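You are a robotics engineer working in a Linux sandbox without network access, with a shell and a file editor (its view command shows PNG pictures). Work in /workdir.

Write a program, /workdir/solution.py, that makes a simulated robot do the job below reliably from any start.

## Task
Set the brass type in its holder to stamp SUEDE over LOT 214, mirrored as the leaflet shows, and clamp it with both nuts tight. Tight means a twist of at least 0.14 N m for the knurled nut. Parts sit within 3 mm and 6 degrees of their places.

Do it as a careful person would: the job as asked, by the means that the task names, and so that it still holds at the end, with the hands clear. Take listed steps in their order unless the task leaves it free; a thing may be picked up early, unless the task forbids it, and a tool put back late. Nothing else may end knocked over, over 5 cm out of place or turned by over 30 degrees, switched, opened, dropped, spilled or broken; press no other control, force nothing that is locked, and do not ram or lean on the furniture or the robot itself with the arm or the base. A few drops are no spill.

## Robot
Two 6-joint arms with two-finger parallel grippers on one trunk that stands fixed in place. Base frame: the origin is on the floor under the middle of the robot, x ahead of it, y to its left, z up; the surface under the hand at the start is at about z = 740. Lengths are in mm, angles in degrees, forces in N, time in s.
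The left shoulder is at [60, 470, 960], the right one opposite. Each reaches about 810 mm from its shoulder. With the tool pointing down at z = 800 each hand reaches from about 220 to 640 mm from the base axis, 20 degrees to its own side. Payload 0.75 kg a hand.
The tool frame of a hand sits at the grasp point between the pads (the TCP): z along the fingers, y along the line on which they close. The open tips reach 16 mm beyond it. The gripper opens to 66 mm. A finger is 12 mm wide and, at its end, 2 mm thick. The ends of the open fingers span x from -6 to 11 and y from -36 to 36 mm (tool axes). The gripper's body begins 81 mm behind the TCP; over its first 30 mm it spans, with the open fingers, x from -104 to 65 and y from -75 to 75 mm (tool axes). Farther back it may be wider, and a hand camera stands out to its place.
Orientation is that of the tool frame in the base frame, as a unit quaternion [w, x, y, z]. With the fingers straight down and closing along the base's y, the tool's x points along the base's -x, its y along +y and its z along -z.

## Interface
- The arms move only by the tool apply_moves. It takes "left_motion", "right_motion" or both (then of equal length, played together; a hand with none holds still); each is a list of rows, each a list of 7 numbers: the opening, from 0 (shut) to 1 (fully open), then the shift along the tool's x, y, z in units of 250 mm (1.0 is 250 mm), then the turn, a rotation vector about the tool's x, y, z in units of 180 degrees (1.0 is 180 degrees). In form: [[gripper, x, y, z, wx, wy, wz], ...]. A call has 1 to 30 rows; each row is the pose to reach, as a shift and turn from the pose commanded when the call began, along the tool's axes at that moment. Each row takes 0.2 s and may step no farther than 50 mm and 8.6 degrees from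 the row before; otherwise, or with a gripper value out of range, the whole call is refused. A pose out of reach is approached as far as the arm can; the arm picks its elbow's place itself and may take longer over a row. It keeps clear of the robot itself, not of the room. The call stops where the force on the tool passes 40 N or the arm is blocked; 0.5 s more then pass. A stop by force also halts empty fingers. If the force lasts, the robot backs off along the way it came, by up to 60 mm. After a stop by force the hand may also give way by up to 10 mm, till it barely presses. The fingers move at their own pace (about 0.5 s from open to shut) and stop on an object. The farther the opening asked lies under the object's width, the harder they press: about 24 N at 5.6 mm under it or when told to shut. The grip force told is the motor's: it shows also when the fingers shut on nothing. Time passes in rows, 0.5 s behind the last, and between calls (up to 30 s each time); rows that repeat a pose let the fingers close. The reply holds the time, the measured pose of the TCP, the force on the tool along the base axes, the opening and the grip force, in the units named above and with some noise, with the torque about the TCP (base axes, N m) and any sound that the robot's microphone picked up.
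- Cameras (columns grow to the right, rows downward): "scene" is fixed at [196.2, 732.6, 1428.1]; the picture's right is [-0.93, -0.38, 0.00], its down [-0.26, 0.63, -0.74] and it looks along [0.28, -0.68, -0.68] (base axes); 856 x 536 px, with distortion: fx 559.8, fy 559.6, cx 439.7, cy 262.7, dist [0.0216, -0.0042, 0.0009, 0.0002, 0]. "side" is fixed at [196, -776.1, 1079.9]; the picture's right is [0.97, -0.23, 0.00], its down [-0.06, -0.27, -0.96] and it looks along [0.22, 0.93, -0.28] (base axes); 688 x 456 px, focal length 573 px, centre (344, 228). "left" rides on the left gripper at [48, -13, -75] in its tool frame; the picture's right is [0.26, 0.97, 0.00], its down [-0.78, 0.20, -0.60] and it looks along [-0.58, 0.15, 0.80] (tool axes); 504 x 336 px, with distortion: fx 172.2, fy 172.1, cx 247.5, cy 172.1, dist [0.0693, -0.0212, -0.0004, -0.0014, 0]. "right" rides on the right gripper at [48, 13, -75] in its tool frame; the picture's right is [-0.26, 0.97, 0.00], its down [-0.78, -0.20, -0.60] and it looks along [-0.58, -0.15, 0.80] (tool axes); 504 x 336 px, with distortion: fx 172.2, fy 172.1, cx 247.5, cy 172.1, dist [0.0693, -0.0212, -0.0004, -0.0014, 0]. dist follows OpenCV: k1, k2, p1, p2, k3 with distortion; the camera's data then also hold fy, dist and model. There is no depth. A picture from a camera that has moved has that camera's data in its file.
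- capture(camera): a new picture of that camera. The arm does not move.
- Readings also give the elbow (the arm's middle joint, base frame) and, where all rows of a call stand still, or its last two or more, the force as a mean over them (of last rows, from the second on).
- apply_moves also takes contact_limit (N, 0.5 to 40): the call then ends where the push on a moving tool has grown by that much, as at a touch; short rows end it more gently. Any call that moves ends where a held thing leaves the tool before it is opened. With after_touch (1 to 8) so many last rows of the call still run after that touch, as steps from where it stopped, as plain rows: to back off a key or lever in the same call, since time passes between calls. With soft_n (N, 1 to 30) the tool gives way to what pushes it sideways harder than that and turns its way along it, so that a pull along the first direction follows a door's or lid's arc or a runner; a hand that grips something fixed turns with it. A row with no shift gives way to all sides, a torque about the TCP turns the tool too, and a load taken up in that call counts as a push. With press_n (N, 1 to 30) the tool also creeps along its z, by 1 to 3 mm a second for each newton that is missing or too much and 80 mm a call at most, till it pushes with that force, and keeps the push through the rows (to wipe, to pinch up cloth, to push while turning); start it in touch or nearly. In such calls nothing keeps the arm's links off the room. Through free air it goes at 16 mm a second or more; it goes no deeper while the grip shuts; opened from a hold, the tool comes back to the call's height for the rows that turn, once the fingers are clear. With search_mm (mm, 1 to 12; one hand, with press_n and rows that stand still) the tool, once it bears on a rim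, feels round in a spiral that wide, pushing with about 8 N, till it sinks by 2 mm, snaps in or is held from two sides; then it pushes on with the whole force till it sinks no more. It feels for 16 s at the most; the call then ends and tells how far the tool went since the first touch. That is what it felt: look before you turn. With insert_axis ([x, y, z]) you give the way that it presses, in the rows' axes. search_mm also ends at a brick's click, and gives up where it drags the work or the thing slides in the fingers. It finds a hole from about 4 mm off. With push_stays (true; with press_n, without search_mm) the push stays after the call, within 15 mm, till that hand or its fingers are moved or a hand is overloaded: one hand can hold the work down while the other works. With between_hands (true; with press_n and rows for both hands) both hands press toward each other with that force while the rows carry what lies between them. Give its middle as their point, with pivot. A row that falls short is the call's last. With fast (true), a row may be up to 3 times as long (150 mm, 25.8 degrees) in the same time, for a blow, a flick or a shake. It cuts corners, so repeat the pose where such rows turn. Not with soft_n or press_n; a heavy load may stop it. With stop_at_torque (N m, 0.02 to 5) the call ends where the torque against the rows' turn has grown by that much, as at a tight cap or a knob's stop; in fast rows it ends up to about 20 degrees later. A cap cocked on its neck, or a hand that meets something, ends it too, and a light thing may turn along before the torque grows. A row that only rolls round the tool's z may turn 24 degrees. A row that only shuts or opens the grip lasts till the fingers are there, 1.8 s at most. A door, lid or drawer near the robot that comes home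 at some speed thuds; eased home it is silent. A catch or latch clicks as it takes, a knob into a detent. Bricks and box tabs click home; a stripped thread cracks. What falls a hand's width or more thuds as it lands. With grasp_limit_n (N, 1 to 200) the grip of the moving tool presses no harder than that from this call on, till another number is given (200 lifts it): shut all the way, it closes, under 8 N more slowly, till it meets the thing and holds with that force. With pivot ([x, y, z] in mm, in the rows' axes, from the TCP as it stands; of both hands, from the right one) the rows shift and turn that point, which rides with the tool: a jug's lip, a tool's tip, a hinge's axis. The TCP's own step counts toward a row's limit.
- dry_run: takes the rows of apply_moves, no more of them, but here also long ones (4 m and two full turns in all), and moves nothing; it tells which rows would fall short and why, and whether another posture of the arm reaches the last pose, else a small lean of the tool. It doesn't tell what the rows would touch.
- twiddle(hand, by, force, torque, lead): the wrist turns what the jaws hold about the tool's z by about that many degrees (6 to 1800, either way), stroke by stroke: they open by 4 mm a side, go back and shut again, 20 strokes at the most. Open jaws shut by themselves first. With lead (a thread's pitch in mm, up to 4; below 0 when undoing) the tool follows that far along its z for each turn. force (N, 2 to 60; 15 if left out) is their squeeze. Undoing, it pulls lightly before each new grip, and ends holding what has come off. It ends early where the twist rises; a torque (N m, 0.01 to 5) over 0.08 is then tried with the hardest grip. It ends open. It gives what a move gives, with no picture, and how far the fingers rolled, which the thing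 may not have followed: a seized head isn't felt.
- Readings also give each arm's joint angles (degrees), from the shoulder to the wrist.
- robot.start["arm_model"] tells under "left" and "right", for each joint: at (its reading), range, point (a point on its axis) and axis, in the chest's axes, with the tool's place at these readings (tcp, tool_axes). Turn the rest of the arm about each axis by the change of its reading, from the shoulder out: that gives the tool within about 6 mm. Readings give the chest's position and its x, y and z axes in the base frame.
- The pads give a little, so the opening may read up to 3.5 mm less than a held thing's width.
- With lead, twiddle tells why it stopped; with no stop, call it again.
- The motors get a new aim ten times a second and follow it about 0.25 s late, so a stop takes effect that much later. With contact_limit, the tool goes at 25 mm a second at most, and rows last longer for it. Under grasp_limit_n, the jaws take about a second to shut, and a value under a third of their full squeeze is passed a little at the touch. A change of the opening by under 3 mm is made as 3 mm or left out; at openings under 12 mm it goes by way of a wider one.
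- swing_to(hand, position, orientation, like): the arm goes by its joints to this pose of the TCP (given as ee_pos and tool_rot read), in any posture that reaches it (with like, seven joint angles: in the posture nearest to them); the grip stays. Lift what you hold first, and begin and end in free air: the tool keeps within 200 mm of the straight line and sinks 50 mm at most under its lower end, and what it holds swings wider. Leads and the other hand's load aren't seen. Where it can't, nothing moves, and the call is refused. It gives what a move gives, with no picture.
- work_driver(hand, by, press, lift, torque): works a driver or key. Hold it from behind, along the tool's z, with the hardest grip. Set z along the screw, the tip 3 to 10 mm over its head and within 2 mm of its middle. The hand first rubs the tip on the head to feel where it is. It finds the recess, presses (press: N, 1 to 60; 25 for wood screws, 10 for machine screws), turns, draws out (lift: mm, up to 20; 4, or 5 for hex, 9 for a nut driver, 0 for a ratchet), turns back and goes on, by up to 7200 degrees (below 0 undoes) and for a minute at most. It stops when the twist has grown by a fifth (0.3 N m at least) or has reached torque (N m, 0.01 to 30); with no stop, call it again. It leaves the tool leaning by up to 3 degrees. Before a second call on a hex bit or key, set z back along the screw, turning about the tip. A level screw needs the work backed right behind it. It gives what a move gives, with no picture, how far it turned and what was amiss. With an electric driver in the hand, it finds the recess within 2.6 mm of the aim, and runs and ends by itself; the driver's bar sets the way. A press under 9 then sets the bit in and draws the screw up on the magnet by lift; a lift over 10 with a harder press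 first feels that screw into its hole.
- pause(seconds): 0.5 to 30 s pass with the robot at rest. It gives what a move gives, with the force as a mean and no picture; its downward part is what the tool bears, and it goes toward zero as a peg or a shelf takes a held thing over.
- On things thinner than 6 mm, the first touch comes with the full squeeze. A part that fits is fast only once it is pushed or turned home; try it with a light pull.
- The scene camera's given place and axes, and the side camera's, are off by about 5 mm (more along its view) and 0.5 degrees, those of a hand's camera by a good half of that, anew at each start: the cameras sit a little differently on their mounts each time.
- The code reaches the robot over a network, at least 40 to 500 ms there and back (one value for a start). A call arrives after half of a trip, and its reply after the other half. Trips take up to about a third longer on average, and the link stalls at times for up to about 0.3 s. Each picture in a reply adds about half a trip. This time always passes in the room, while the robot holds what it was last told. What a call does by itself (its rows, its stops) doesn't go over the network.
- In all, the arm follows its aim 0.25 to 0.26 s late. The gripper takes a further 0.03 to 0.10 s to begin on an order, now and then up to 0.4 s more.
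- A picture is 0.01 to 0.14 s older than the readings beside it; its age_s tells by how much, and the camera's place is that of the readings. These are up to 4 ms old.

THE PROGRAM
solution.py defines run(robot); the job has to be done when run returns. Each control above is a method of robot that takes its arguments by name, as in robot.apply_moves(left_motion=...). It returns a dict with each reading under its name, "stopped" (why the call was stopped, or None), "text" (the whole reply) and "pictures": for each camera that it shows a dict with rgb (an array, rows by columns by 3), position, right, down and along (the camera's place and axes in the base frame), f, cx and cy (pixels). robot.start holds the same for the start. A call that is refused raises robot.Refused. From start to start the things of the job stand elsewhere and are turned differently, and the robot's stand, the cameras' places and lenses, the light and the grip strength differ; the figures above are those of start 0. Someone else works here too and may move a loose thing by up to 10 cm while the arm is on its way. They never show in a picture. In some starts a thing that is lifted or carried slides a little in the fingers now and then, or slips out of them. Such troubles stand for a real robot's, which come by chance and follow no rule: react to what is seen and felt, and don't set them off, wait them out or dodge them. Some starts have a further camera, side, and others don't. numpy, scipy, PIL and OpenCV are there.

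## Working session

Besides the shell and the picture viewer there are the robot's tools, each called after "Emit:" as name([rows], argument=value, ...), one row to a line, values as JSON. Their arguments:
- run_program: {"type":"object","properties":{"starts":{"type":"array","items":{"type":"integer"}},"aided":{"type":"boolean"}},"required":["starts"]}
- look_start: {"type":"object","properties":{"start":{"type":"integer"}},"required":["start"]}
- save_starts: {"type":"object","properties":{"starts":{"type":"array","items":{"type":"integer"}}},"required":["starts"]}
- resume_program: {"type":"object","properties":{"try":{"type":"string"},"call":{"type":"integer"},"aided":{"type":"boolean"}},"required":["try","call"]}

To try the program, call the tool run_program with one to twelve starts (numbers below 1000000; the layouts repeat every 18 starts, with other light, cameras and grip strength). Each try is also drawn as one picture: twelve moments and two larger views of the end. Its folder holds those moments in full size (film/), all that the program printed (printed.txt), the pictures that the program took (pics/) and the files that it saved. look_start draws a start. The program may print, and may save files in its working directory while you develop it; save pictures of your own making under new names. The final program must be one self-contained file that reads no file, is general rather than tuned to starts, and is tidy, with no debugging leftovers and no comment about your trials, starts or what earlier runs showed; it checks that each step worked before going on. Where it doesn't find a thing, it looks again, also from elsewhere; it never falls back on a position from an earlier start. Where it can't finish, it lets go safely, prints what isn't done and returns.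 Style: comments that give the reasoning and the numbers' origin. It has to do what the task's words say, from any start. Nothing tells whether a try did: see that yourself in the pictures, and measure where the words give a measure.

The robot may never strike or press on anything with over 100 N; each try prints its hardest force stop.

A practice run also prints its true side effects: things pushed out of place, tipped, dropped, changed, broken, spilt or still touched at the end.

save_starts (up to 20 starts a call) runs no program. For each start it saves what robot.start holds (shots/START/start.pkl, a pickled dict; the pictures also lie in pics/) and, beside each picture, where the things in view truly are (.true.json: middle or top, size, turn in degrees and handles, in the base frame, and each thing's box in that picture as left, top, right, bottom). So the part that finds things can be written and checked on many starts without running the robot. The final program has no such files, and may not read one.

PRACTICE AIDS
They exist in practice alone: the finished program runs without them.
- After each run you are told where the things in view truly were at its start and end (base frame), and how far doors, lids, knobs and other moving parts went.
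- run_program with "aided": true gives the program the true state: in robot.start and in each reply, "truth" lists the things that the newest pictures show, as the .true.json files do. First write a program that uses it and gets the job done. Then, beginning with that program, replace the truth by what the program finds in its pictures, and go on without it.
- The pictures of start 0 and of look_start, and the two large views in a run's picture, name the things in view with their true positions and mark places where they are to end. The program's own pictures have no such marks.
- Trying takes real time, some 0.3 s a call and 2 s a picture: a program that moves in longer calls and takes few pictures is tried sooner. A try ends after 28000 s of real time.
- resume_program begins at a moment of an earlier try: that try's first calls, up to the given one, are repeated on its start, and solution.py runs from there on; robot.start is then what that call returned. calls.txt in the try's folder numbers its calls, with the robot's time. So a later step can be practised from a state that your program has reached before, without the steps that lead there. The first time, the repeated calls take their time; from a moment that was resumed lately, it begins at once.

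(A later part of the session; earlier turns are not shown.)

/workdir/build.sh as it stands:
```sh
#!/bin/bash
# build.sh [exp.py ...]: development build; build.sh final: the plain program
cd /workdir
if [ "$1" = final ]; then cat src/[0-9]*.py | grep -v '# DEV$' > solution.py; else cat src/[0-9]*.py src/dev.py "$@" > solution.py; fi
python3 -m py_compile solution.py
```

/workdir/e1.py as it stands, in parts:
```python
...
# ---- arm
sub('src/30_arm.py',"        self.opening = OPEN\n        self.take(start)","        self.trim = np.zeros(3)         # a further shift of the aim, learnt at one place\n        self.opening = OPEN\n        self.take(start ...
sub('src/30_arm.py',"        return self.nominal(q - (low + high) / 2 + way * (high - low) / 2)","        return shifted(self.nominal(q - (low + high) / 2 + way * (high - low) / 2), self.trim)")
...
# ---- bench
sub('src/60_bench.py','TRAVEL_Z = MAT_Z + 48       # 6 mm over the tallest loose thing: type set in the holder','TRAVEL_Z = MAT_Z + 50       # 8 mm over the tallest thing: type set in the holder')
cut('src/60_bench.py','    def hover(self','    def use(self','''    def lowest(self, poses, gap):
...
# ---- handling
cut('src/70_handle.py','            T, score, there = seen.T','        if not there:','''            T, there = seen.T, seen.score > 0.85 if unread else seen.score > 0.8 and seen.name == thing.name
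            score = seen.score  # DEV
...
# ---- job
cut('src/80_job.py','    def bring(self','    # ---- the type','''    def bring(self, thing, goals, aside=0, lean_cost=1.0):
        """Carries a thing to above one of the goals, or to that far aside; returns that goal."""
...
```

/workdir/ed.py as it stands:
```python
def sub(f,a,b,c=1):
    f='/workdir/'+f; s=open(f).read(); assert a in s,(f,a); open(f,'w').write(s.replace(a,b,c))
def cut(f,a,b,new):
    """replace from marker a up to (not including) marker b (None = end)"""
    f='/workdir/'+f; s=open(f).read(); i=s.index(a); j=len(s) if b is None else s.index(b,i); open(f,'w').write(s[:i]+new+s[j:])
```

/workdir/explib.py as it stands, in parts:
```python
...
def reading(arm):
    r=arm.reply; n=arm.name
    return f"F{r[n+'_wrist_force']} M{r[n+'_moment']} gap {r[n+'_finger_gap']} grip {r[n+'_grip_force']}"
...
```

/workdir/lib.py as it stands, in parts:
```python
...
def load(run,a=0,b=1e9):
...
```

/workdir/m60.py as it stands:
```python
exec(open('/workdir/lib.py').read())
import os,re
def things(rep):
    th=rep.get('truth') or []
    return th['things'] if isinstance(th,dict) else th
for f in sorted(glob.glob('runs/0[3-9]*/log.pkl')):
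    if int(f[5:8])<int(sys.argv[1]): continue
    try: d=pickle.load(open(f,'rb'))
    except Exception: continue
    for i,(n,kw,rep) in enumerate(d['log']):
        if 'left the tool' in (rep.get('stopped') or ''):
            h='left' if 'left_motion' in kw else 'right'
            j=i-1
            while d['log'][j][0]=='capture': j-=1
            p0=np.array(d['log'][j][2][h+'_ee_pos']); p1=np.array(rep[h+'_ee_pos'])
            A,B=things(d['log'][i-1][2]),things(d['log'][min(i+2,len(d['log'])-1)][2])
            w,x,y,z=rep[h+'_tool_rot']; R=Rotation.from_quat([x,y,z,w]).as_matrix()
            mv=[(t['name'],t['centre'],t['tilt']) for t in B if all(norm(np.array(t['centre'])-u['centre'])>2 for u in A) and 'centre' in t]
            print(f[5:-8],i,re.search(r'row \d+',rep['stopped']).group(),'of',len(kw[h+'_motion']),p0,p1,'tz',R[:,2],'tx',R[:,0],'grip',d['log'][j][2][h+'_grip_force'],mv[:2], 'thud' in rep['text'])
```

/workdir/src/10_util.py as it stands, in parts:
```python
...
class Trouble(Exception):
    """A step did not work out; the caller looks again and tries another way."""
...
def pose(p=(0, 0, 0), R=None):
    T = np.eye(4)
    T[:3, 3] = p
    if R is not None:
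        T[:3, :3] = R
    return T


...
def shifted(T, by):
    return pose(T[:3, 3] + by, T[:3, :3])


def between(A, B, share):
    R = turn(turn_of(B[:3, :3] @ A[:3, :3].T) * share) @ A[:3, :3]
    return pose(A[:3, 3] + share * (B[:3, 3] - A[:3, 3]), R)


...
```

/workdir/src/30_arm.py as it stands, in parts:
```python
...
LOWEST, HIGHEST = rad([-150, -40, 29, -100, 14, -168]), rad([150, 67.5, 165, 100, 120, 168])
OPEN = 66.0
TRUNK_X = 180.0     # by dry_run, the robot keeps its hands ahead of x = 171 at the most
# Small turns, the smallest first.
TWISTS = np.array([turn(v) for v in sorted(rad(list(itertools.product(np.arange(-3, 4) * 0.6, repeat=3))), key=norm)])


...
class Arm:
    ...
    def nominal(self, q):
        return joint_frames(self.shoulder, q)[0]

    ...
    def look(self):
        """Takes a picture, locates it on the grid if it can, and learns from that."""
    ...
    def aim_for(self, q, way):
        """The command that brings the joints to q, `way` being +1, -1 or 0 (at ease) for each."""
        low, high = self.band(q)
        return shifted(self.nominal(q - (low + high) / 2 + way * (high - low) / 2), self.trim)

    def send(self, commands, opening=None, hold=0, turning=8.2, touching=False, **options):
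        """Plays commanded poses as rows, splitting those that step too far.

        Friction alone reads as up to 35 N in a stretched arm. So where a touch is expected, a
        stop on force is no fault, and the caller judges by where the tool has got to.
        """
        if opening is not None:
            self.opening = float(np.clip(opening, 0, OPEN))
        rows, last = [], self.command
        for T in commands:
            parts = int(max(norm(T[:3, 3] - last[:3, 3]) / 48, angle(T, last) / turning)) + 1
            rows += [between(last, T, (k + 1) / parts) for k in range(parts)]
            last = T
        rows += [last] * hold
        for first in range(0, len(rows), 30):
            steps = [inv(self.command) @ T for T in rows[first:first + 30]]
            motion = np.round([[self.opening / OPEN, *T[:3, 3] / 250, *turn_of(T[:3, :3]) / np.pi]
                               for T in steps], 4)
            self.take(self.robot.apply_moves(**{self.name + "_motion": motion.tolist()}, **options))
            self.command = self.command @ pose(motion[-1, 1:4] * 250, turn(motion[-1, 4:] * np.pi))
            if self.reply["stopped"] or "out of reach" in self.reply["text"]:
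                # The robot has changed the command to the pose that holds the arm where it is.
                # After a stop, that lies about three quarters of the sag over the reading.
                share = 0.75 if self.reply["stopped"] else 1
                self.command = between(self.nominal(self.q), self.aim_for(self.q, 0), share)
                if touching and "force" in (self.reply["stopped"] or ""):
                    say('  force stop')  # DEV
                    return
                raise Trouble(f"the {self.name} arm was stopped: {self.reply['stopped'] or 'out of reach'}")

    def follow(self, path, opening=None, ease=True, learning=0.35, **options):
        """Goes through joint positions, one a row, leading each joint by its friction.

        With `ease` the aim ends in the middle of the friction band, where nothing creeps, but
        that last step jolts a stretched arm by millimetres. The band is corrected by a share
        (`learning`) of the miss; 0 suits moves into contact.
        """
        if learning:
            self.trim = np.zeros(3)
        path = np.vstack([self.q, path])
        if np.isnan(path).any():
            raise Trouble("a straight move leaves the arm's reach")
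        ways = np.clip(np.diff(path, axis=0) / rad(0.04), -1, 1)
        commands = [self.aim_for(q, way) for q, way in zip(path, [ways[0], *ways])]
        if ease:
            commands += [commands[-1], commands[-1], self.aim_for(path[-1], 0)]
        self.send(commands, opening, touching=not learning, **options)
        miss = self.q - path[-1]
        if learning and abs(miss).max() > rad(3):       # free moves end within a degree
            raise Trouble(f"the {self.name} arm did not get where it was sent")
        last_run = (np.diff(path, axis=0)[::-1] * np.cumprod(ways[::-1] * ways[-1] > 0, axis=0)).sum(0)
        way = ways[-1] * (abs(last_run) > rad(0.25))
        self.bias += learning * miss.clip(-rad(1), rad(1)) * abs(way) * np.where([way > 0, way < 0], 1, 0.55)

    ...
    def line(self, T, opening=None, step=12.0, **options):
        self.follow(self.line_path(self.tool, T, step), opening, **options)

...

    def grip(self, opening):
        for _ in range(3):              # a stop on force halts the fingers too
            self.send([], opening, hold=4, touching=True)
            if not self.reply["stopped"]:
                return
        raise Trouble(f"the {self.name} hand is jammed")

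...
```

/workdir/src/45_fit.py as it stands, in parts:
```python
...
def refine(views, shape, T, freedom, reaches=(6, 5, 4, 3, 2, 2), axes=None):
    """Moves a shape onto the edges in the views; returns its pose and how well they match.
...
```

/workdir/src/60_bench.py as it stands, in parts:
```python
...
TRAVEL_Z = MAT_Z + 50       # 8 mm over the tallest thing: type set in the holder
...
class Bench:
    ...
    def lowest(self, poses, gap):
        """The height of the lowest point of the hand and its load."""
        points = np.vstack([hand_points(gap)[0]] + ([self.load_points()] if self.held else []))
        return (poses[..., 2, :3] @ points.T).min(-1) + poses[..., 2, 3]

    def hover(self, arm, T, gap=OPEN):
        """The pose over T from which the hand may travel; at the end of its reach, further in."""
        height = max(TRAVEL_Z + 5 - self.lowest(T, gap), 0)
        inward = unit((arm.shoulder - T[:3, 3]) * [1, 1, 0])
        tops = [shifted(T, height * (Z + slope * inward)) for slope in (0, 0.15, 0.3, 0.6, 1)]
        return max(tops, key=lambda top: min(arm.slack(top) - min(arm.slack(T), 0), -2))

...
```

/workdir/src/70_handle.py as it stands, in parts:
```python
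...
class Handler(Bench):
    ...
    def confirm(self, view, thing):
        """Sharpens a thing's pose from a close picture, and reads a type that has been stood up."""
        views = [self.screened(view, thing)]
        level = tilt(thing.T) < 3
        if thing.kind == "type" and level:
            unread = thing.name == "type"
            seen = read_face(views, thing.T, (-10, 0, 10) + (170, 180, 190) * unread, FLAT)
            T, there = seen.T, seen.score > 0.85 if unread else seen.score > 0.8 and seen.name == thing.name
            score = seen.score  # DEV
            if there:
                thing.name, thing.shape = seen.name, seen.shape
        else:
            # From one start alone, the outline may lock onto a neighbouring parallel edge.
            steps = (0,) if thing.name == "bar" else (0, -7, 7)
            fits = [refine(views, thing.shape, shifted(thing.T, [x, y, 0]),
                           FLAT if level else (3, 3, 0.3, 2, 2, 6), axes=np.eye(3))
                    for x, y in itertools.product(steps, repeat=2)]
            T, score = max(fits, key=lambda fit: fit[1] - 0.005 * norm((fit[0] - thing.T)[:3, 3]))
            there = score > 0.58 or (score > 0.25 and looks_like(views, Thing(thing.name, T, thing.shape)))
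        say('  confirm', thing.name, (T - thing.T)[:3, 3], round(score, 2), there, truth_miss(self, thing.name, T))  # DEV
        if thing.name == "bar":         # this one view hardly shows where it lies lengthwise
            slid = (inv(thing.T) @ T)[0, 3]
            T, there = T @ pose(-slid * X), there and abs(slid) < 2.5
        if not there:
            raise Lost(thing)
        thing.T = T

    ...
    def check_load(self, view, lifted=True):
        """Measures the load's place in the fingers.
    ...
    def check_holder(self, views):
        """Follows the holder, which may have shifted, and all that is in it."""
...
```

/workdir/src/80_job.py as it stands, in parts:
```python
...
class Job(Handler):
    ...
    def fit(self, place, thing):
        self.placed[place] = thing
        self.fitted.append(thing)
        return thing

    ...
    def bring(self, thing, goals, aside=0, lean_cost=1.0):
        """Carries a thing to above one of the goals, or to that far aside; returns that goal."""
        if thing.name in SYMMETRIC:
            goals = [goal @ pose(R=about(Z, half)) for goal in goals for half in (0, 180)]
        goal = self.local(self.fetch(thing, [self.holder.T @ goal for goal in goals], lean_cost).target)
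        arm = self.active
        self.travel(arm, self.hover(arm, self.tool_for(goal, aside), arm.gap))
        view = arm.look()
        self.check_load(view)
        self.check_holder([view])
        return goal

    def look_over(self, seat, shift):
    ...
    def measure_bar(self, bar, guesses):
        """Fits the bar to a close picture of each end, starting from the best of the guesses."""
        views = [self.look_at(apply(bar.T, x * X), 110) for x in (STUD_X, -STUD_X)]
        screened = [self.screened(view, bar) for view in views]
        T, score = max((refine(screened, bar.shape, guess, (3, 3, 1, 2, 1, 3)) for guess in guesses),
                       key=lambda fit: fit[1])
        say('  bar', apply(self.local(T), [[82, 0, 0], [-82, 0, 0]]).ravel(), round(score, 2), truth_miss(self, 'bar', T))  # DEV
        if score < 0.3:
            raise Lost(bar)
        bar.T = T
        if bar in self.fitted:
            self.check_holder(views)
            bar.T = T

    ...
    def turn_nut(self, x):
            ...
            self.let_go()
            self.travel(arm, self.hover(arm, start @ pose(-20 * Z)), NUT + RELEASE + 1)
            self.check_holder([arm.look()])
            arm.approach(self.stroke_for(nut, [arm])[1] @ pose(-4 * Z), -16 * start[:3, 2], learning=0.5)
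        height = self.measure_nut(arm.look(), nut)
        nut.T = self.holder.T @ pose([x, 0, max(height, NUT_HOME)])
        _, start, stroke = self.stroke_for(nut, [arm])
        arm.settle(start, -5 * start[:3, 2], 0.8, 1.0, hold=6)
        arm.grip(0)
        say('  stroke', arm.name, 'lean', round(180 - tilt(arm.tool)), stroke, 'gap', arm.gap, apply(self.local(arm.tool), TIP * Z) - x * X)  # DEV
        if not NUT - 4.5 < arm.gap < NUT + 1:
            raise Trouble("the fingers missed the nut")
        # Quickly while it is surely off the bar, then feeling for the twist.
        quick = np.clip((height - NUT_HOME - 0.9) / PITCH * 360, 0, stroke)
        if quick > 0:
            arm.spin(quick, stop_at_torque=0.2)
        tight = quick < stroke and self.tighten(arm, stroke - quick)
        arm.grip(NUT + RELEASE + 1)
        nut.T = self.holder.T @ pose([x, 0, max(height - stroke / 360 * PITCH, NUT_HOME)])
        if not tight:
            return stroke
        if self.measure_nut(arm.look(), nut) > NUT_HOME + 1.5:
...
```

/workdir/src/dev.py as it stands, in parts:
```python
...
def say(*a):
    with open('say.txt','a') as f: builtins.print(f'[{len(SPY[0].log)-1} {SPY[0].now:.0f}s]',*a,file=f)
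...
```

```bash
cd /workdir && awk -F'[][ ]' '$2>=420 && $2<=560' runs/045_start6/say.txt | cut -c1-200; cat ed.py
```

```text
[423 1037s]   confirm bar [0.11 0.84 0.01] 0.59 True true[1.27 0.43 0.51] yaw -1 tilt 0/0
[425 1040s]   confirm bar [-1.06  1.54  0.01] 0.58 True true[0.21 1.14 0.51] yaw -0 tilt 0/0
[429 1051s]   grasp bar left lean 8 width 20.6 gap 20.7 final True [ 0.03  0.75 -0.33]
[430 1051s]   load bar [-0.   -0.44 -0.5 ] [-0.88  1.28 -0.02] 0.58 gap 20.7 true[ 0.12 -1.43  1.33] yaw 1 tilt 2/0
[432 1058s] TROUBLE the left arm was stopped: stopped in row 10 (left hand): the held thing left the tool; the commanded pose is now the measured one
[445 1086s]   bar [-260.03  -51.06   -9.06 -123.19   39.3   -10.77] 0.47 true[ 3.86 -4.64  1.07] yaw 0 tilt 1/180
[448 1098s]   confirm bar [-1.92  3.13  0.01] 0.58 True true[ 1.94 -1.51  1.08] yaw 0 tilt 1/180
[448 1098s] TROUBLE the bar is not where it was expected
[460 1123s]   bar [-270.59  -58.27  -11.42 -133.73   32.08  -10.88] 0.52 true[-2.77  6.28 -0.18] yaw 0 tilt 2/180
[462 1130s]   confirm bar [-0.15  0.29  0.01] 0.48 True true[-2.92  6.58 -0.17] yaw 0 tilt 2/180
[466 1140s]   grasp bar left lean 15 width 20.6 gap 20.5 final True [0.2  0.35 0.38]
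[467 1140s]   load bar [-0.   -0.04 -0.22] [-0.71 -0.42 -0.  ] 0.51 gap 20.5 true[-3.02  6.36  0.16] yaw 0 tilt 3/180
[471 1152s]   load bar [-0.   -0.52 -0.06] [ 0.36 -2.38 -0.21] 0.53 gap 20.5 true[ 0.17 -6.94  0.09] yaw 0 tilt 3/178
[471 1152s]   holder [0.02 0.1 ] 0.22 0.8 [True]
[473 1154s]   load bar [-0.    0.03 -0.12] [-0.99 -0.39 -0.19] 0.57 gap 20.5 true[-0.08 -7.23  0.61] yaw 0 tilt 1/176
[473 1154s]   holder [-0.06  0.01] 0.02 0.8 [True]
[474 1160s]   drop from [ 0.31 -0.02 21.  ]
[480 1172s]   bar [ 83.44  -2.33  15.48 -80.53  -0.44  17.97] 0.31 true[-1.15 -8.52 -0.92] yaw -1 tilt 2/180
[480 1172s]   holder [-1.   -0.43] -0.27 0.53 [False, True]
[482 1180s]   confirm bar [1.1  1.76 0.01] 0.39 True true[-0.06 -6.76 -0.92] yaw -0 tilt 2/180
[485 1188s]   grasp bar left lean 2 width 20.6 gap 20.7 final True [-0.58 -0.33 -0.41]
[487 1193s]   guided [ 1.23  2.51 -0.08] 15.410939183313072
[489 1197s]   guided [ 2.    2.76 -0.16] 15.410939183313072
[491 1202s]   guided [ 1.4   3.2  -0.26] 15.410939183313072
[493 1207s]   guided [ 0.71  2.6  -0.69] 15.410939183313072
[495 1212s]   guided [ 0.89  2.97 -0.56] 15.410939183313072
[497 1217s]   guided [ 0.17  3.03 -0.68] 15.410939183313072
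[499 1222s]   guided [ 1.34  2.93 -0.97] 15.410939183313072
[501 1227s]   guided [ 1.84  3.94 -0.88] 15.410939183313072
[503 1232s]   guided [-0.1   2.55 -1.31] 15.410939183313072
[509 1242s]   bar [ 80.96   0.63  17.75 -83.02   2.26  16.22] 0.44 true[-0.2  -7.61 -0.66] yaw -1 tilt 3/180
[509 1242s]   holder [ 1.15 -0.13] 0.09 0.68 [True, True]
[512 1251s]   confirm bar [ 0.09 -1.99  0.  ] 0.41 True true[-0.12 -9.61 -0.65] yaw -0 tilt 3/180
[515 1259s]   grasp bar left lean 16 width 20.6 gap 20.9 final True [-0.48 -0.2   0.55]
[517 1264s]   guided [ 1.81  1.71 -0.12] 15.332455735938705
[519 1268s]   guided [ 2.56  2.03 -0.43] 15.332455735938705
[521 1274s]   guided [ 2.34  2.85 -0.61] 15.332455735938705
[523 1278s]   guided [ 2.69  2.2  -0.55] 15.332455735938705
[525 1283s]   guided [ 3.35  2.39 -0.91] 15.332455735938705
[527 1288s]   guided [ 1.21  1.05 -0.81] 15.332455735938705
[529 1293s]   guided [ 3.35  1.95 -0.7 ] 15.332455735938705
[531 1297s]   guided [ 3.44  2.64 -0.86] 15.332455735938705
[533 1302s]   guided [ 2.19  2.08 -0.94] 15.332455735938705
[539 1313s]   bar [ 77.54   0.34  18.33 -86.46   0.79  17.16] 0.7 true[ 0.25 -0.28  0.06] yaw -0 tilt 1/180
[539 1313s]   holder [0.09 0.55] 0.12 0.65 [True, True]
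[541 1317s]   confirm bar [0.57 0.16 0.  ] 0.6 True true[ 0.82 -0.11  0.07] yaw -0 tilt 1/180
[545 1327s]   grasp bar left lean 15 width 20.6 gap 20.5 final True [-0.46 -0.25  0.35]
[547 1332s]   guided [ -0.03   0.09 -12.05] 15.861474816713333
[553 1342s]   bar [ 82.2    0.25   3.55 -81.8    0.45   3.27] 0.63 true[ 0.86 -0.38 -0.26] yaw -0 tilt 1/180
[553 1342s]   holder [-0.14 -0.05] -0.01 0.72 [True, True]
[553 1342s] STEP tightening the first nut
[556 1368s]   confirm nut [ 0.14  0.08 -0.  ] 0.45 True true[0.18 0.03 0.48] yaw -50 tilt 0/0
[559 1377s]   grasp nut right lean 23 width 22.0 gap 19.6 final False [-0.33  0.61  0.68]
[560 1377s]   load nut [-0.53 -0.03  0.03] [-0. -0.  0.] 0.56 gap 19.6 true[ 0.27 -0.   -0.89] yaw -51 tilt 0/1
def sub(f,a,b,c=1):
    f='/workdir/'+f; s=open(f).read(); assert a in s,(f,a); open(f,'w').write(s.replace(a,b,c))
def cut(f,a,b,new):
    """replace from marker a up to (not including) marker b (None = end)"""
    f='/workdir/'+f; s=open(f).read(); i=s.index(a); j=len(s) if b is None else s.index(b,i); open(f,'w').write(s[:i]+new+s[j:])
```

```bash
cd /workdir && python3 - <<'E'
from ed import *
sub('src/70_handle.py','''            # From one start alone, the outline may lock onto a neighbouring parallel edge.
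            steps = (0,) if thing.name == "bar" else (0, -7, 7)
''','''            # From one start alone, a piece's outline may lock onto a neighbouring parallel edge.
            # But the bar, or a nut seen edge on, would match any straight edge near it.
            steps = (0,) if thing.name == "bar" or (thing.name == "nut" and not level) else (0, -7, 7)
''')
sub('src/30_arm.py','''        Friction alone reads as up to 35 N in a stretched arm. So where a touch is expected, a
        stop on force is no fault, and the caller judges by where the tool has got to.
''','''        Friction alone reads as up to 35 N in a stretched arm. So where a touch is expected, a stop
        on force or at a joint's end is no fault, and the caller judges by where the tool has got to.
''')
sub('src/30_arm.py','''                if touching and "force" in (self.reply["stopped"] or ""):
                    say('  force stop')  # DEV
''','''                if touching and "force" in (self.reply["stopped"] or "force"):
                    say('  force stop',self.reply["stopped"])  # DEV
''')
sub('src/30_arm.py','''    def grip(self, opening):
        for _ in range(3):              # a stop on force halts the fingers too
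            self.send([], opening, hold=4, touching=True)
''','''    def grip(self, opening, force=FIRM):
        for _ in range(3):              # a stop on force halts the fingers too
            self.send([], opening, hold=4, touching=True, grasp_limit_n=force)
''')
sub('src/30_arm.py','''OPEN = 66.0
''','''OPEN = 66.0
# Grip forces (N): no limit, and ten times a piece's weight. What slips out of a hard grip is shot
# off by it, so small things are carried gently.
FIRM, GENTLE = 200, 9
''')
sub('src/60_bench.py','''        for _ in range(3):
            if self.lowest(arm.tool, arm.gap) > TRAVEL_Z:
                return
            arm.line(self.hover(arm, arm.tool, arm.gap), **options)
''','''        for tries in range(4):
            if self.lowest(arm.tool, arm.gap) > TRAVEL_Z:
                return
            arm.line(shifted(self.hover(arm, arm.tool, arm.gap), 4 * tries * Z), ease=False, **options)
''')
sub('src/70_handle.py','''        arm.grip(0)
''','''        arm.grip(0, FIRM if thing.name == "bar" else GENTLE)
''')
sub('src/80_job.py','''        view = arm.look()
        self.check_load(view)
        self.check_holder([view])
        return goal
''','''        arm.grip(0)
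        view = arm.look()
        self.check_load(view)
        self.check_holder([view])
        return goal
''')
sub('src/80_job.py','''        """Fits the bar to a close picture of each end, starting from the best of the guesses."""
''','''        """Fits the bar to a close picture of each end, starting from the best of the guesses.
        Each is also tried a hole's width along, where one side of a hole passes for the other."""
''')
sub('src/80_job.py','''        T, score = max((refine(screened, bar.shape, guess, (3, 3, 1, 2, 1, 3)) for guess in guesses),
                       key=lambda fit: fit[1])
''','''        T, score = max((refine(screened, bar.shape, guess @ pose(along * X), (3, 3, 1, 2, 1, 3))
                        for guess in guesses for along in (0, -7, 7)), key=lambda fit: fit[1])
''')
E
cat exp30.py mkres.py; python3 - <<'E'
import pickle
for r in ('045_start3','045_start6'):
    d=pickle.load(open(f'/workdir/runs/{r}/log.pkl','rb'))
    print({k:v['call'] for k,v in d['dump'].items() if isinstance(v,dict) and 'call' in v})
E
```

```text
def main(spy):
    b=restore(spy,STATE)
    for a in b.arms:
        if a is b.active: a.resync()
    steps=[("setting the type", b.set_type),("laying on the bar", lambda: b.insist(b.set_bar)),
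           ("tightening the first nut", lambda: b.set_nut(STUD_X)),("tightening the second nut", lambda: b.set_nut(-STUD_X))]
    for name,f in steps[FIRST:LAST]:
        say('STEP',name); checkpoint(b,name); f()
    b.insist(b.stand_back)
# mkres.py RUN key -> res.py with the embedded checkpoint
exec(open('/workdir/lib.py').read()); import base64,zlib
d,V=load(sys.argv[1],0,0); s=d['dump'][sys.argv[2]]
if isinstance(s,tuple):
    call,st,name,cmd,H=s; b=bench_of(dict(d,dump=dict(state=st)))
    for a in b.arms:
        a.take(d['log'][call][2]); a.forget_command()
        if a.name==name:
            v=[v for v in V if v.call<=call][-1]; a.command=cmd; a.opening=0; a.drift=(v.T@inv(a.camera)-a.tool_at(v.q))[:3,3]
    for a,bi in zip(b.arms,st['bias']): a.bias=bi
    s=dict(st,call=call,held=dict(name='nut',T=H,score=1),active=name,more={},arms=[{k:v for k,v in a.__dict__.items() if k not in('robot','reply')} for a in b.arms])
open('res.py','w').write(f"import base64,zlib\nSTATE=pickle.loads(zlib.decompress(base64.b64decode({base64.b64encode(zlib.compress(pickle.dumps(s)))!r})))\n"); print('call',s['call'])
{'setting the type': 75, 'piece0': 75, 'piece1': 170, 'piece2': 204, 'piece3': 228, 'piece4': 263, 'piece5': 299, 'piece6': 320, 'piece7': 339, 'piece8': 357, 'piece9': 842}
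{'setting the type': 81, 'piece0': 106, 'piece1': 125, 'piece2': 144, 'piece3': 162, 'piece4': 180, 'piece5': 198, 'piece6': 217, 'piece7': 234, 'piece8': 270, 'piece9': 292, 'piece10': 311, 'piece11': 346, 'laying on the bar': 404, 'tightening the first nut': 553, 'tightening the second nut': 864}
```

```bash
cd /workdir && python3 - <<'E'
from ed import *
cut('src/30_arm.py','''            if self.reply["stopped"] or "out of reach" in self.reply["text"]:''','''    def follow(''','''            stopped = self.reply["stopped"]
            if stopped or "out of reach" in self.reply["text"]:
                # The robot has changed the command to the pose that holds the arm where it is.
                # After a stop, that lies about three quarters of the sag over the reading.
                self.command = between(self.nominal(self.q), self.aim_for(self.q, 0), 0.75 if stopped else 1)
                if touching and (not stopped or "force" in stopped):
                    say('  force stop', stopped)  # DEV
                    return
                raise Trouble(f"the {self.name} arm was stopped: {stopped or 'out of reach'}")

''')
E
python3 mkres.py 045_start6 'tightening the second nut' && echo "FIRST,LAST=3,4" >> res.py && ./build.sh res.py exp30.py
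```

```text
call 864
```

Emit:
resume_program(try="045_start6", call=864, aided=true)

```text
start 6: the program ran to its end; ended at 2218 s after 155 calls; force stops 0; side effects: none; picture: runs/048_start6/film.png
truly, at the start (base frame, mm): type holder middle [456.0, 72.0, 759.0], turned -93.0 degrees; brass type middle [387.0, -168.0, 750.0], turned 172.0 degrees; brass type middle [576.0, 215.0, 753.0], turned -82.0 degrees; brass type middle [337.0, 18.0, 753.0], turned 2.0 degrees; brass type middle [355.0, 282.0, 753.0], turned -43.0 degrees; brass type middle [351.0, 124.0, 753.0], turned 61.0 degrees; brass type middle [538.0, 70.0, 753.0], turned -154.0 degrees; brass type middle [348.0, 221.0, 753.0], turned 113.0 degrees; brass type middle [618.0, -189.0, 753.0], turned 23.0 degrees; spacer block middle [629.0, 410.0, 750.0], turned -42.0 degrees; brass type middle [624.0, 268.0, 753.0], turned 122.0 degrees; brass type middle [568.0, -176.0, 753.0], turned -49.0 degrees; brass type middle [346.0, -253.0, 753.0], turned -66.0 degrees; clamp bar middle [604.0, 57.0, 758.0], turned -94.0 degrees; knurled nut middle [452.0, 211.0, 750.0], turned -166.0 degrees; knurled nut middle [598.0, -121.0, 744.0], turned 124.0 degrees
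truly, at the end (base frame, mm): type holder middle [457.0, 72.0, 759.0], turned -93.0 degrees; brass type middle [478.0, 29.0, 769.0], turned -93.0 degrees; brass type middle [479.0, 50.0, 769.0], turned -93.0 degrees; brass type middle [480.0, 70.0, 769.0], turned -93.0 degrees; brass type middle [481.0, 91.0, 769.0], turned -93.0 degrees; brass type middle [482.0, 112.0, 769.0], turned -93.0 degrees; brass type middle [439.0, 29.0, 769.0], turned -93.0 degrees; brass type middle [439.0, 45.0, 769.0], turned -93.0 degrees; brass type middle [440.0, 62.0, 769.0], turned -93.0 degrees; spacer block middle [441.0, 75.0, 766.0], turned 87.0 degrees; brass type middle [441.0, 87.0, 769.0], turned -93.0 degrees; brass type middle [442.0, 101.0, 769.0], turned 87.0 degrees; brass type middle [443.0, 116.0, 769.0], turned -93.0 degrees; clamp bar middle [460.0, 72.0, 767.0], turned -93.0 degrees; knurled nut middle [464.0, 154.0, 774.0], turned -50.0 degrees; knurled nut middle [457.0, -10.0, 774.0], turned 134.0 degrees
```

```bash
cd /workdir && cut -c1-190 runs/048_start6/say.txt | head -60; python3 mkres.py 045_start3 piece8 && echo "FIRST,LAST=0,4" >> res.py && ./build.sh res.py exp30.py
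```

```text
[1 1903s] STEP tightening the second nut
[4 1927s]   confirm nut [ 0.1  -0.27 -0.02] 0.39 True true[ 0.4  -0.94  0.74] yaw 89 tilt 90/90
[7 1936s]   grasp nut left lean 30 width 22.0 gap 19.8 final False [ 0.96 -0.3   0.82]
[8 1936s]   load nut [1.19 0.07 0.01] [-0.   -0.02  0.01] 0.59 gap 19.8 true[-0.91  0.06  1.21] yaw 90 tilt 90/90
[10 1942s] TROUBLE the left arm was stopped: stopped in row 6 (left hand): the held thing left the tool; the commanded pose is now the measured one
[25 1976s]   spot nut [333.7  148.25] ('nut', array([332.72, 148.95, 744.5 ]), 0, np.float64(0.72))
[25 1976s]   spot nut [421.7  152.25] False
[25 1976s]   spot nut [477.7  200.25] False
[25 1976s]   spot nut [420.17 179.7 ] False
[28 1989s]   confirm nut [ 0.08 -0.15 -0.  ] 0.66 True true[-0.42 -0.77  0.5 ] yaw 10 tilt 0/0
[31 1998s]   grasp nut left lean 0 width 22.0 gap 21.3 final True [-0.34  0.59  0.49]
[32 1998s]   load nut [-0.17 -0.21  0.02] [ 0.02 -0.01  0.01] 0.63 gap 21.3 true[0.16 0.14 0.89] yaw 11 tilt 0/0
[36 2008s]   slide [1.2  0.53 1.34 0.53 1.45 0.53] 0.51
[36 2008s]   load nut [ 0.33 -0.33  0.03] [ 0.01  0.02 -0.01] 0.51 gap 20.7 true[0.04 0.4  0.67] yaw 11 tilt 0/0
[36 2008s]   holder [-0.27 -0.44] 0.07 0.82 [True]
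[38 2011s]   slide [0.72 0.51 0.85 0.51 7.5  0.2 ] 0.47
[38 2011s]   load nut [-0.02  0.44  0.02] [ 0.01  0.02 -0.  ] 0.47 gap 20.7 true[-0.33 -0.76  0.12] yaw 11 tilt 0/0
[38 2011s]   holder [-0.02 -0.1 ] -0.0 0.82 [True]
[41 2019s]   over [-0.32  0.12  4.34] down [ 0.05  0.61 -0.57]
[48 2029s]   holder [ 0.06 -0.01] 0.06 0.63 [True]
[48 2029s]   nut [-82.31   0.02  15.77] 0.67 true[-0.5  -0.48 -0.48] yaw -26 tilt 0/0
[50 2035s]   stroke left lean 0 320 gap 19.8 [ 0.25  0.57 12.81]
[58 2049s]   holder [-0.04  0.07] 0.01 0.63 [True]
[58 2049s]   nut [-82.26   0.04  14.78] 0.66 true[-0.54 -0.46 -0.47] yaw -60 tilt 0/0
[60 2056s]   stroke left lean 0 320 gap 19.4 [ 0.48  0.84 11.32]
[68 2070s]   holder [-0.05  0.12] -0.01 0.61 [True]
[68 2070s]   nut [-82.18  -0.    13.54] 0.65 true[-0.62 -0.42 -0.71] yaw 80 tilt 0/0
[71 2080s]   stroke left lean 0 320 gap 19.6 [0.16 0.22 9.76]
[79 2094s]   holder [-0.01 -0.25] 0.02 0.63 [True]
[79 2094s]   nut [-82.29   0.02  12.94] 0.64 true[-0.63 -0.55 -0.32] yaw 37 tilt 0/0
[81 2100s]   stroke left lean 0 320 gap 19.6 [0.17 0.14 9.83]
[89 2114s]   holder [-0.    0.14] -0.01 0.63 [True]
[89 2114s]   nut [-82.24  -0.03  12.13] 0.64 true[-0.66 -0.47 -0.13] yaw -9 tilt 0/0
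[91 2120s]   stroke left lean 0 320 gap 19.6 [0.27 0.28 8.52]
[99 2134s]   holder [-0.03 -0.03] -0.02 0.63 [True]
[99 2134s]   nut [-82.19  -0.03  11.68] 0.64 true[-0.65 -0.54  0.41] yaw -54 tilt 0/0
[101 2141s]   stroke left lean 0 320 gap 19.6 [0.35 0.47 8.56]
[109 2155s]   holder [0.02 0.02] 0.02 0.63 [True]
[109 2155s]   nut [-82.22  -0.04  10.37] 0.54 true[-0.68 -0.49  0.09] yaw 81 tilt 0/0
[111 2161s]   stroke left lean 0 320 gap 19.6 [0.06 0.03 7.68]
[149 2203s]   twists [0.02 0.03 0.01 0.04 0.   0.04 0.06 0.21 0.19 0.2  0.29 0.39] 19.4
[151 2205s]   holder [0.26 0.03] -0.08 0.78 [True]
[151 2205s]   nut [-81.93  -0.03   9.65] 0.52 true[-0.3  -0.74 -0.66] yaw -43 tilt 0/0
[155 2218s] END cpu 21 MB 414
call 357
```

Emit:
resume_program(try="045_start3", call=357, aided=true)

```text
start 3: the program ran to its end; ended at 2361 s after 540 calls; force stops 0; side effects: none; picture: runs/049_start3/film.png
truly, at the start (base frame, mm): type holder middle [487.0, 6.0, 759.0], turned -83.0 degrees; brass type middle [538.0, -233.0, 763.0], turned 113.0 degrees; brass type middle [349.0, 345.0, 753.0], turned -76.0 degrees; brass type middle [335.0, -152.0, 753.0], turned 3.0 degrees; brass type middle [695.0, 227.0, 753.0], turned -82.0 degrees; brass type middle [673.0, 280.0, 753.0], turned -70.0 degrees; brass type middle [346.0, -218.0, 753.0], turned -136.0 degrees; brass type middle [362.0, 210.0, 753.0], turned -173.0 degrees; brass type middle [391.0, 51.0, 753.0], turned -100.0 degrees; spacer block middle [581.0, 303.0, 750.0], turned 161.0 degrees; brass type middle [365.0, -52.0, 753.0], turned -79.0 degrees; brass type middle [373.0, -136.0, 753.0], turned -99.0 degrees; brass type middle [404.0, 123.0, 753.0], turned -90.0 degrees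; clamp bar middle [599.0, 59.0, 758.0], turned -98.0 degrees; knurled nut middle [455.0, 320.0, 754.0], turned -2.0 degrees; knurled nut middle [362.0, -269.0, 744.0], turned 53.0 degrees
truly, at the end (base frame, mm): type holder middle [487.0, 6.0, 759.0], turned -83.0 degrees; brass type middle [515.0, -32.0, 769.0], turned -83.0 degrees; brass type middle [512.0, -12.0, 769.0], turned -83.0 degrees; brass type middle [510.0, 8.0, 769.0], turned -83.0 degrees; brass type middle [507.0, 29.0, 769.0], turned -83.0 degrees; brass type middle [505.0, 50.0, 769.0], turned -83.0 degrees; brass type middle [477.0, -40.0, 769.0], turned -83.0 degrees; brass type middle [474.0, -23.0, 769.0], turned -83.0 degrees; brass type middle [472.0, -7.0, 769.0], turned -83.0 degrees; spacer block middle [470.0, 7.0, 766.0], turned 97.0 degrees; brass type middle [-169.0, 77.0, 54.0], turned -154.0 degrees; brass type middle [373.0, -136.0, 753.0], turned -99.0 degrees; brass type middle [404.0, 123.0, 753.0], turned -90.0 degrees; clamp bar middle [599.0, 59.0, 758.0], turned -98.0 degrees; knurled nut middle [455.0, 320.0, 754.0], turned -2.0 degrees; knurled nut middle [362.0, -269.0, 744.0], turned 53.0 degrees
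EXC Trouble('no 2 was found')
```

```bash
cd /workdir; cut -c1-190 runs/049_start3/say.txt | head -40; python3 m60.py 48 | cut -c1-330
```

```text
[1 877s] STEP setting the type
[1 877s] PIECE spacer
[3 883s]   confirm spacer [-0.22  0.09  0.01] 0.67 True true[-0.53  0.37 -0.03] yaw 1 tilt 0/0
[6 892s]   grasp spacer left lean 15 width 16.0 gap 15.6 final True [-0.36 -0.46  0.21]
[7 892s]   load spacer [-0.83  0.01 -0.03] [ 0.   -0.01 -0.  ] 0.42 gap 15.6 true[-0.5   0.3   0.07] yaw -0 tilt 0/0
[11 900s]   slide [ 0.06  0.82  0.1   0.82 10.38  0.35] 0.82
[11 900s]   load spacer [ 0.05 -0.29 -0.  ] [-0.02 -0.03  0.02] 0.82 gap 14.8 true[-0.87 -0.07  0.51] yaw -0 tilt 0/0
[11 900s]   holder [-0.01  0.36] 0.09 0.74 [True]
[13 904s]   slide [-0.14  0.76 -0.07  0.76  7.43  0.29] 0.76
[13 904s]   load spacer [-0.08 -0.96 -0.01] [ 0.05 -0.03 -0.07] 0.76 gap 14.8 true[-1.51 -0.17  0.01] yaw 0 tilt 0/0
[13 904s]   holder [-0.03 -0.26] -0.1 0.71 [True]
[16 911s]   over [-6.41  0.01  9.59] down [-6.64 -1.43  0.69] trim [ 0.24 -0.57  0.9 ]
[17 914s]   slid [-1.61 -0.85  0.53]
[20 918s]   holder [ 0.05 -0.19] -0.0 0.71 [True]
[20 918s]   seated spacer [-1.82 -0.34  0.37] 1.0 1.0 0.77 False 1
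[20 918s] PIECE 2
[23 927s]   confirm 2 [ 0.03  0.1  -0.  ] 0.98 True true[-0.16  0.45 -0.04] yaw -2 tilt 0/0
[27 939s]   grasp 2 left lean 15 width 16.0 gap 15.6 final True [ 1.73  0.05 -0.08]
[28 939s]   load 2 [ 0.46 -0.05  0.01] [-0.02  0.02  0.03] 0.73 gap 15.6 true[-0.71  0.21 -0.18] yaw -0 tilt 0/0
[29 943s] TROUBLE the left arm was stopped: stopped in row 6 (left hand): the held thing left the tool; the commanded pose is now the measured one
[44 979s]   spot type [343.29  26.47] ('type', array([342.76,  26.81, 749.68]), 101, np.float64(0.6))
[44 979s]   spot type [347.7  -72.35] False
[44 979s] PIECE 2
[47 991s]   confirm type [-0.79 -0.56  0.01] 0.72 True true[-1.23 -0.94 -0.31] yaw -0 tilt 96/99
[50 1001s]   confirm type [0.46 0.6  0.11] 0.8 True true[-0.77 -0.34 -0.2 ] yaw 0 tilt 98/99
[53 1010s]   grasp type left lean 30 width 15.0 gap 14.8 final True [0.16 0.05 1.01]
[54 1010s]   load type [-0.67 -0.34 -0.09] [-0.02 -0.07 -0.04] 0.67 gap 14.8 true[-1.74  0.05  0.04] yaw 0 tilt 98/100
[56 1016s] TROUBLE the left arm was stopped: stopped in row 7 (left hand): the held thing left the tool; the commanded pose is now the measured one
[73 1050s]   spot type [347.65  58.01] None
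[73 1050s] PIECE 2
[95 1105s]   spot type [ 353.29 -151.53] False
[99 1114s]   spot type [479.29 158.47] ('7', array([480.25, 162.05, 763.01]), 0, 0.98)
[99 1114s]   spot type [ 447.29 -321.53] False
[99 1114s]   spot type [381.29 102.47] False
[110 1151s]   spot type [527.29  26.47] None
[119 1179s]   spot type [527.29 -31.53] None
[127 1203s]   spot type [ 537.29 -155.53] None
[135 1228s]   spot type [ 487.29 -139.53] None
[135 1228s] TROUBLE no 2 was found
[137 1233s] PIECE 2
048_start6 10 row 6 of 30 [448.9 217.2 815. ] [437.3 207.8 826.6] tz [ 0.05 -0.45 -0.89] tx [-0.37 -0.84  0.4 ] grip 9.1 [('knurled nut', [351.0, 169.0, 744.0], 0)] False
049_start3 29 row 6 of 6 [362.7 -48.4 765.2] [363.8 -48.9 823.1] tz [ 0.08 -0.24 -0.97] tx [ 0.16 -0.96  0.25] grip 8.5 [('brass type', [361.0, 47.0, 750.0], 99)] False
049_start3 56 row 7 of 30 [354.8  41.2 816.6] [363.7  74.4 837.1] tz [ 0.39  0.03 -0.92] tx [-0.9  -0.18 -0.39] grip 8.2 [('brass type', [-169.0, 77.0, 54.0], 90)] True
```

```bash
cd /workdir && python3 - <<'E'
import pickle,numpy as np
d=pickle.load(open('/workdir/runs/049_start3/log.pkl','rb'))
for i,(n,kw,rep) in enumerate(d['log'][:40]):
    if 'left the tool' in (rep.get('stopped') or ''):
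        for j in range(i-3,i+2):
            n,kw,rep=d['log'][j]
            print(j,n,{k:(np.round(v,3).tolist() if 'motion' in k else v) for k,v in kw.items()})
            print('   ',' | '.join(l for l in rep['text'].splitlines() if not l.startswith('left'))[:900])
E
```

```text
26 apply_moves {'left_motion': [[0.424, 0.04, -0.022, -0.09, 0.004, 0.013, 0.001], [0.424, 0.042, -0.017, -0.114, -0.001, 0.018, -0.001], [0.424, 0.022, -0.008, -0.068, -0.003, 0.012, -0.001], [0.424, 0.022, -0.008, -0.068, -0.003, 0.012, -0.001], [0.424, 0.002, 0.002, -0.018, -0.004, 0.004, -0.001], [0.424, 0.002, 0.002, -0.012, -0.002, 0.003, -0.0], [0.424, 0.002, 0.003, -0.006, -0.001, 0.001, -0.0], [0.424, 0.002, 0.003, -0.0, 0.0, -0.0, -0.0]]}
    time_s: 936.4 | right_ee_pos: [286.1, -385.9, 934.2] | right_tool_rot: [0.026, 0.008, 0.999, 0.02] | right_wrist_force: [-0.3, 0.3, 0.3] | right_moment: [0.01, -0.03, 0.01] | right_finger_gap: 65.7 | right_grip_force: 0.0 | right_joint angles: [19.4, -19.1, 0.0, 134.6, 1.4, 60.9, 19.7] | right_elbow: [20.1, -483.9, 1262.9] | chest position: [-0.1, -0.0, 959.9] | chest axes: [[1.0, 0.0, 0.0], [0.0, 1.0, 0.0], [0.0, 0.0, 1.0]]
27 apply_moves {'left_motion': [[0.0, 0.0, 0.0, 0.0, 0.0, 0.0, 0.0], [0.0, 0.0, 0.0, 0.0, 0.0, 0.0, 0.0], [0.0, 0.0, 0.0, 0.0, 0.0, 0.0, 0.0], [0.0, 0.0, 0.0, 0.0, 0.0, 0.0, 0.0]], 'grasp_limit_n': 9}
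    time_s: 939.1 | right_ee_pos: [286.1, -385.9, 934.2] | right_tool_rot: [0.026, 0.008, 0.999, 0.02] | right_wrist_force: [0.6, 0.4, -0.3] | right_mean force: [0.26, -0.13, -0.13] | right_moment: [0.01, 0.01, 0.0] | right_finger_gap: 65.7 | right_grip_force: 0.0 | right_joint angles: [19.4, -19.1, 0.0, 134.6, 1.4, 60.9, 19.8] | right_elbow: [20.1, -483.9, 1262.9] | chest position: [-0.1, -0.0, 959.9] | chest axes: [[1.0, 0.0, 0.0], [0.0, 1.0, 0.0], [0.0, 0.0, 1.0]]
28 capture {'camera': 'left'}
    taken
29 apply_moves {'left_motion': [[0.0, 0.063, -0.022, -0.102, 0.007, 0.014, 0.0], [0.0, 0.072, -0.023, -0.146, 0.007, 0.014, -0.0], [0.0, 0.081, -0.024, -0.189, 0.007, 0.014, -0.0], [0.0, 0.09, -0.024, -0.232, 0.007, 0.014, -0.001], [0.0, 0.098, -0.025, -0.276, 0.008, 0.014, -0.001], [0.0, 0.107, -0.026, -0.319, 0.008, 0.014, -0.001]]}
    time_s: 942.7 | right_ee_pos: [286.1, -385.9, 934.2] | right_tool_rot: [0.026, 0.008, 0.999, 0.02] | right_wrist_force: [0.6, 0.8, -0.5] | right_moment: [0.02, -0.03, 0.0] | right_finger_gap: 65.7 | right_grip_force: 0.0 | right_joint angles: [19.4, -19.1, 0.0, 134.6, 1.4, 60.9, 19.8] | right_elbow: [20.1, -483.9, 1262.9] | chest position: [-0.1, -0.0, 959.9] | chest axes: [[1.0, 0.0, 0.0], [0.0, 1.0, 0.0], [0.0, 0.0, 1.0]] | stopped in row 6 (left hand): the held thing left the tool; the commanded pose is now the measured one
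30 apply_moves {'left_motion': [[0.121, 0.0, 0.0, 0.0, 0.0, 0.0, 0.0], [0.121, 0.0, 0.0, 0.0, 0.0, 0.0, 0.0], [0.121, 0.0, 0.0, 0.0, 0.0, 0.0, 0.0], [0.121, 0.0, 0.0, 0.0, 0.0, 0.0, 0.0]], 'grasp_limit_n': 200}
    time_s: 945.0 | right_ee_pos: [286.1, -385.9, 934.2] | right_tool_rot: [0.026, 0.008, 0.999, 0.02] | right_wrist_force: [0.2, 0.5, 0.7] | right_mean force: [0.32, -0.11, -0.2] | right_moment: [0.02, -0.03, -0.01] | right_finger_gap: 65.7 | right_grip_force: 0.1 | right_joint angles: [19.4, -19.1, 0.0, 134.6, 1.4, 60.9, 19.8] | right_elbow: [20.1, -483.9, 1262.9] | chest position: [-0.1, -0.0, 959.9] | chest axes: [[1.0, 0.0, 0.0], [0.0, 1.0, 0.0], [0.0, 0.0, 1.0]]
```

```bash
cd /workdir && python3 - <<'E'
from ed import *
sub('src/30_arm.py','''    def grip(self, opening, force=FIRM):
        for _ in range(3):              # a stop on force halts the fingers too
            self.send([], opening, hold=4, touching=True, grasp_limit_n=force)
''','''    def grip(self, opening):
        for _ in range(3):              # a stop on force halts the fingers too
            self.send([], opening, hold=4, touching=True)
''')
cut('src/30_arm.py','# Grip forces (N)','TRUNK_X =','')
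sub('src/70_handle.py','''        arm.grip(0, FIRM if thing.name == "bar" else GENTLE)
''','''        arm.grip(0)
''')
sub('src/80_job.py','''        arm.grip(0)
        view = arm.look()
        self.check_load(view)
''','''        view = arm.look()
        self.check_load(view)
''')
E
./build.sh; grep -n "GENTLE\|FIRM" solution.py
```

```text
(no output)
```

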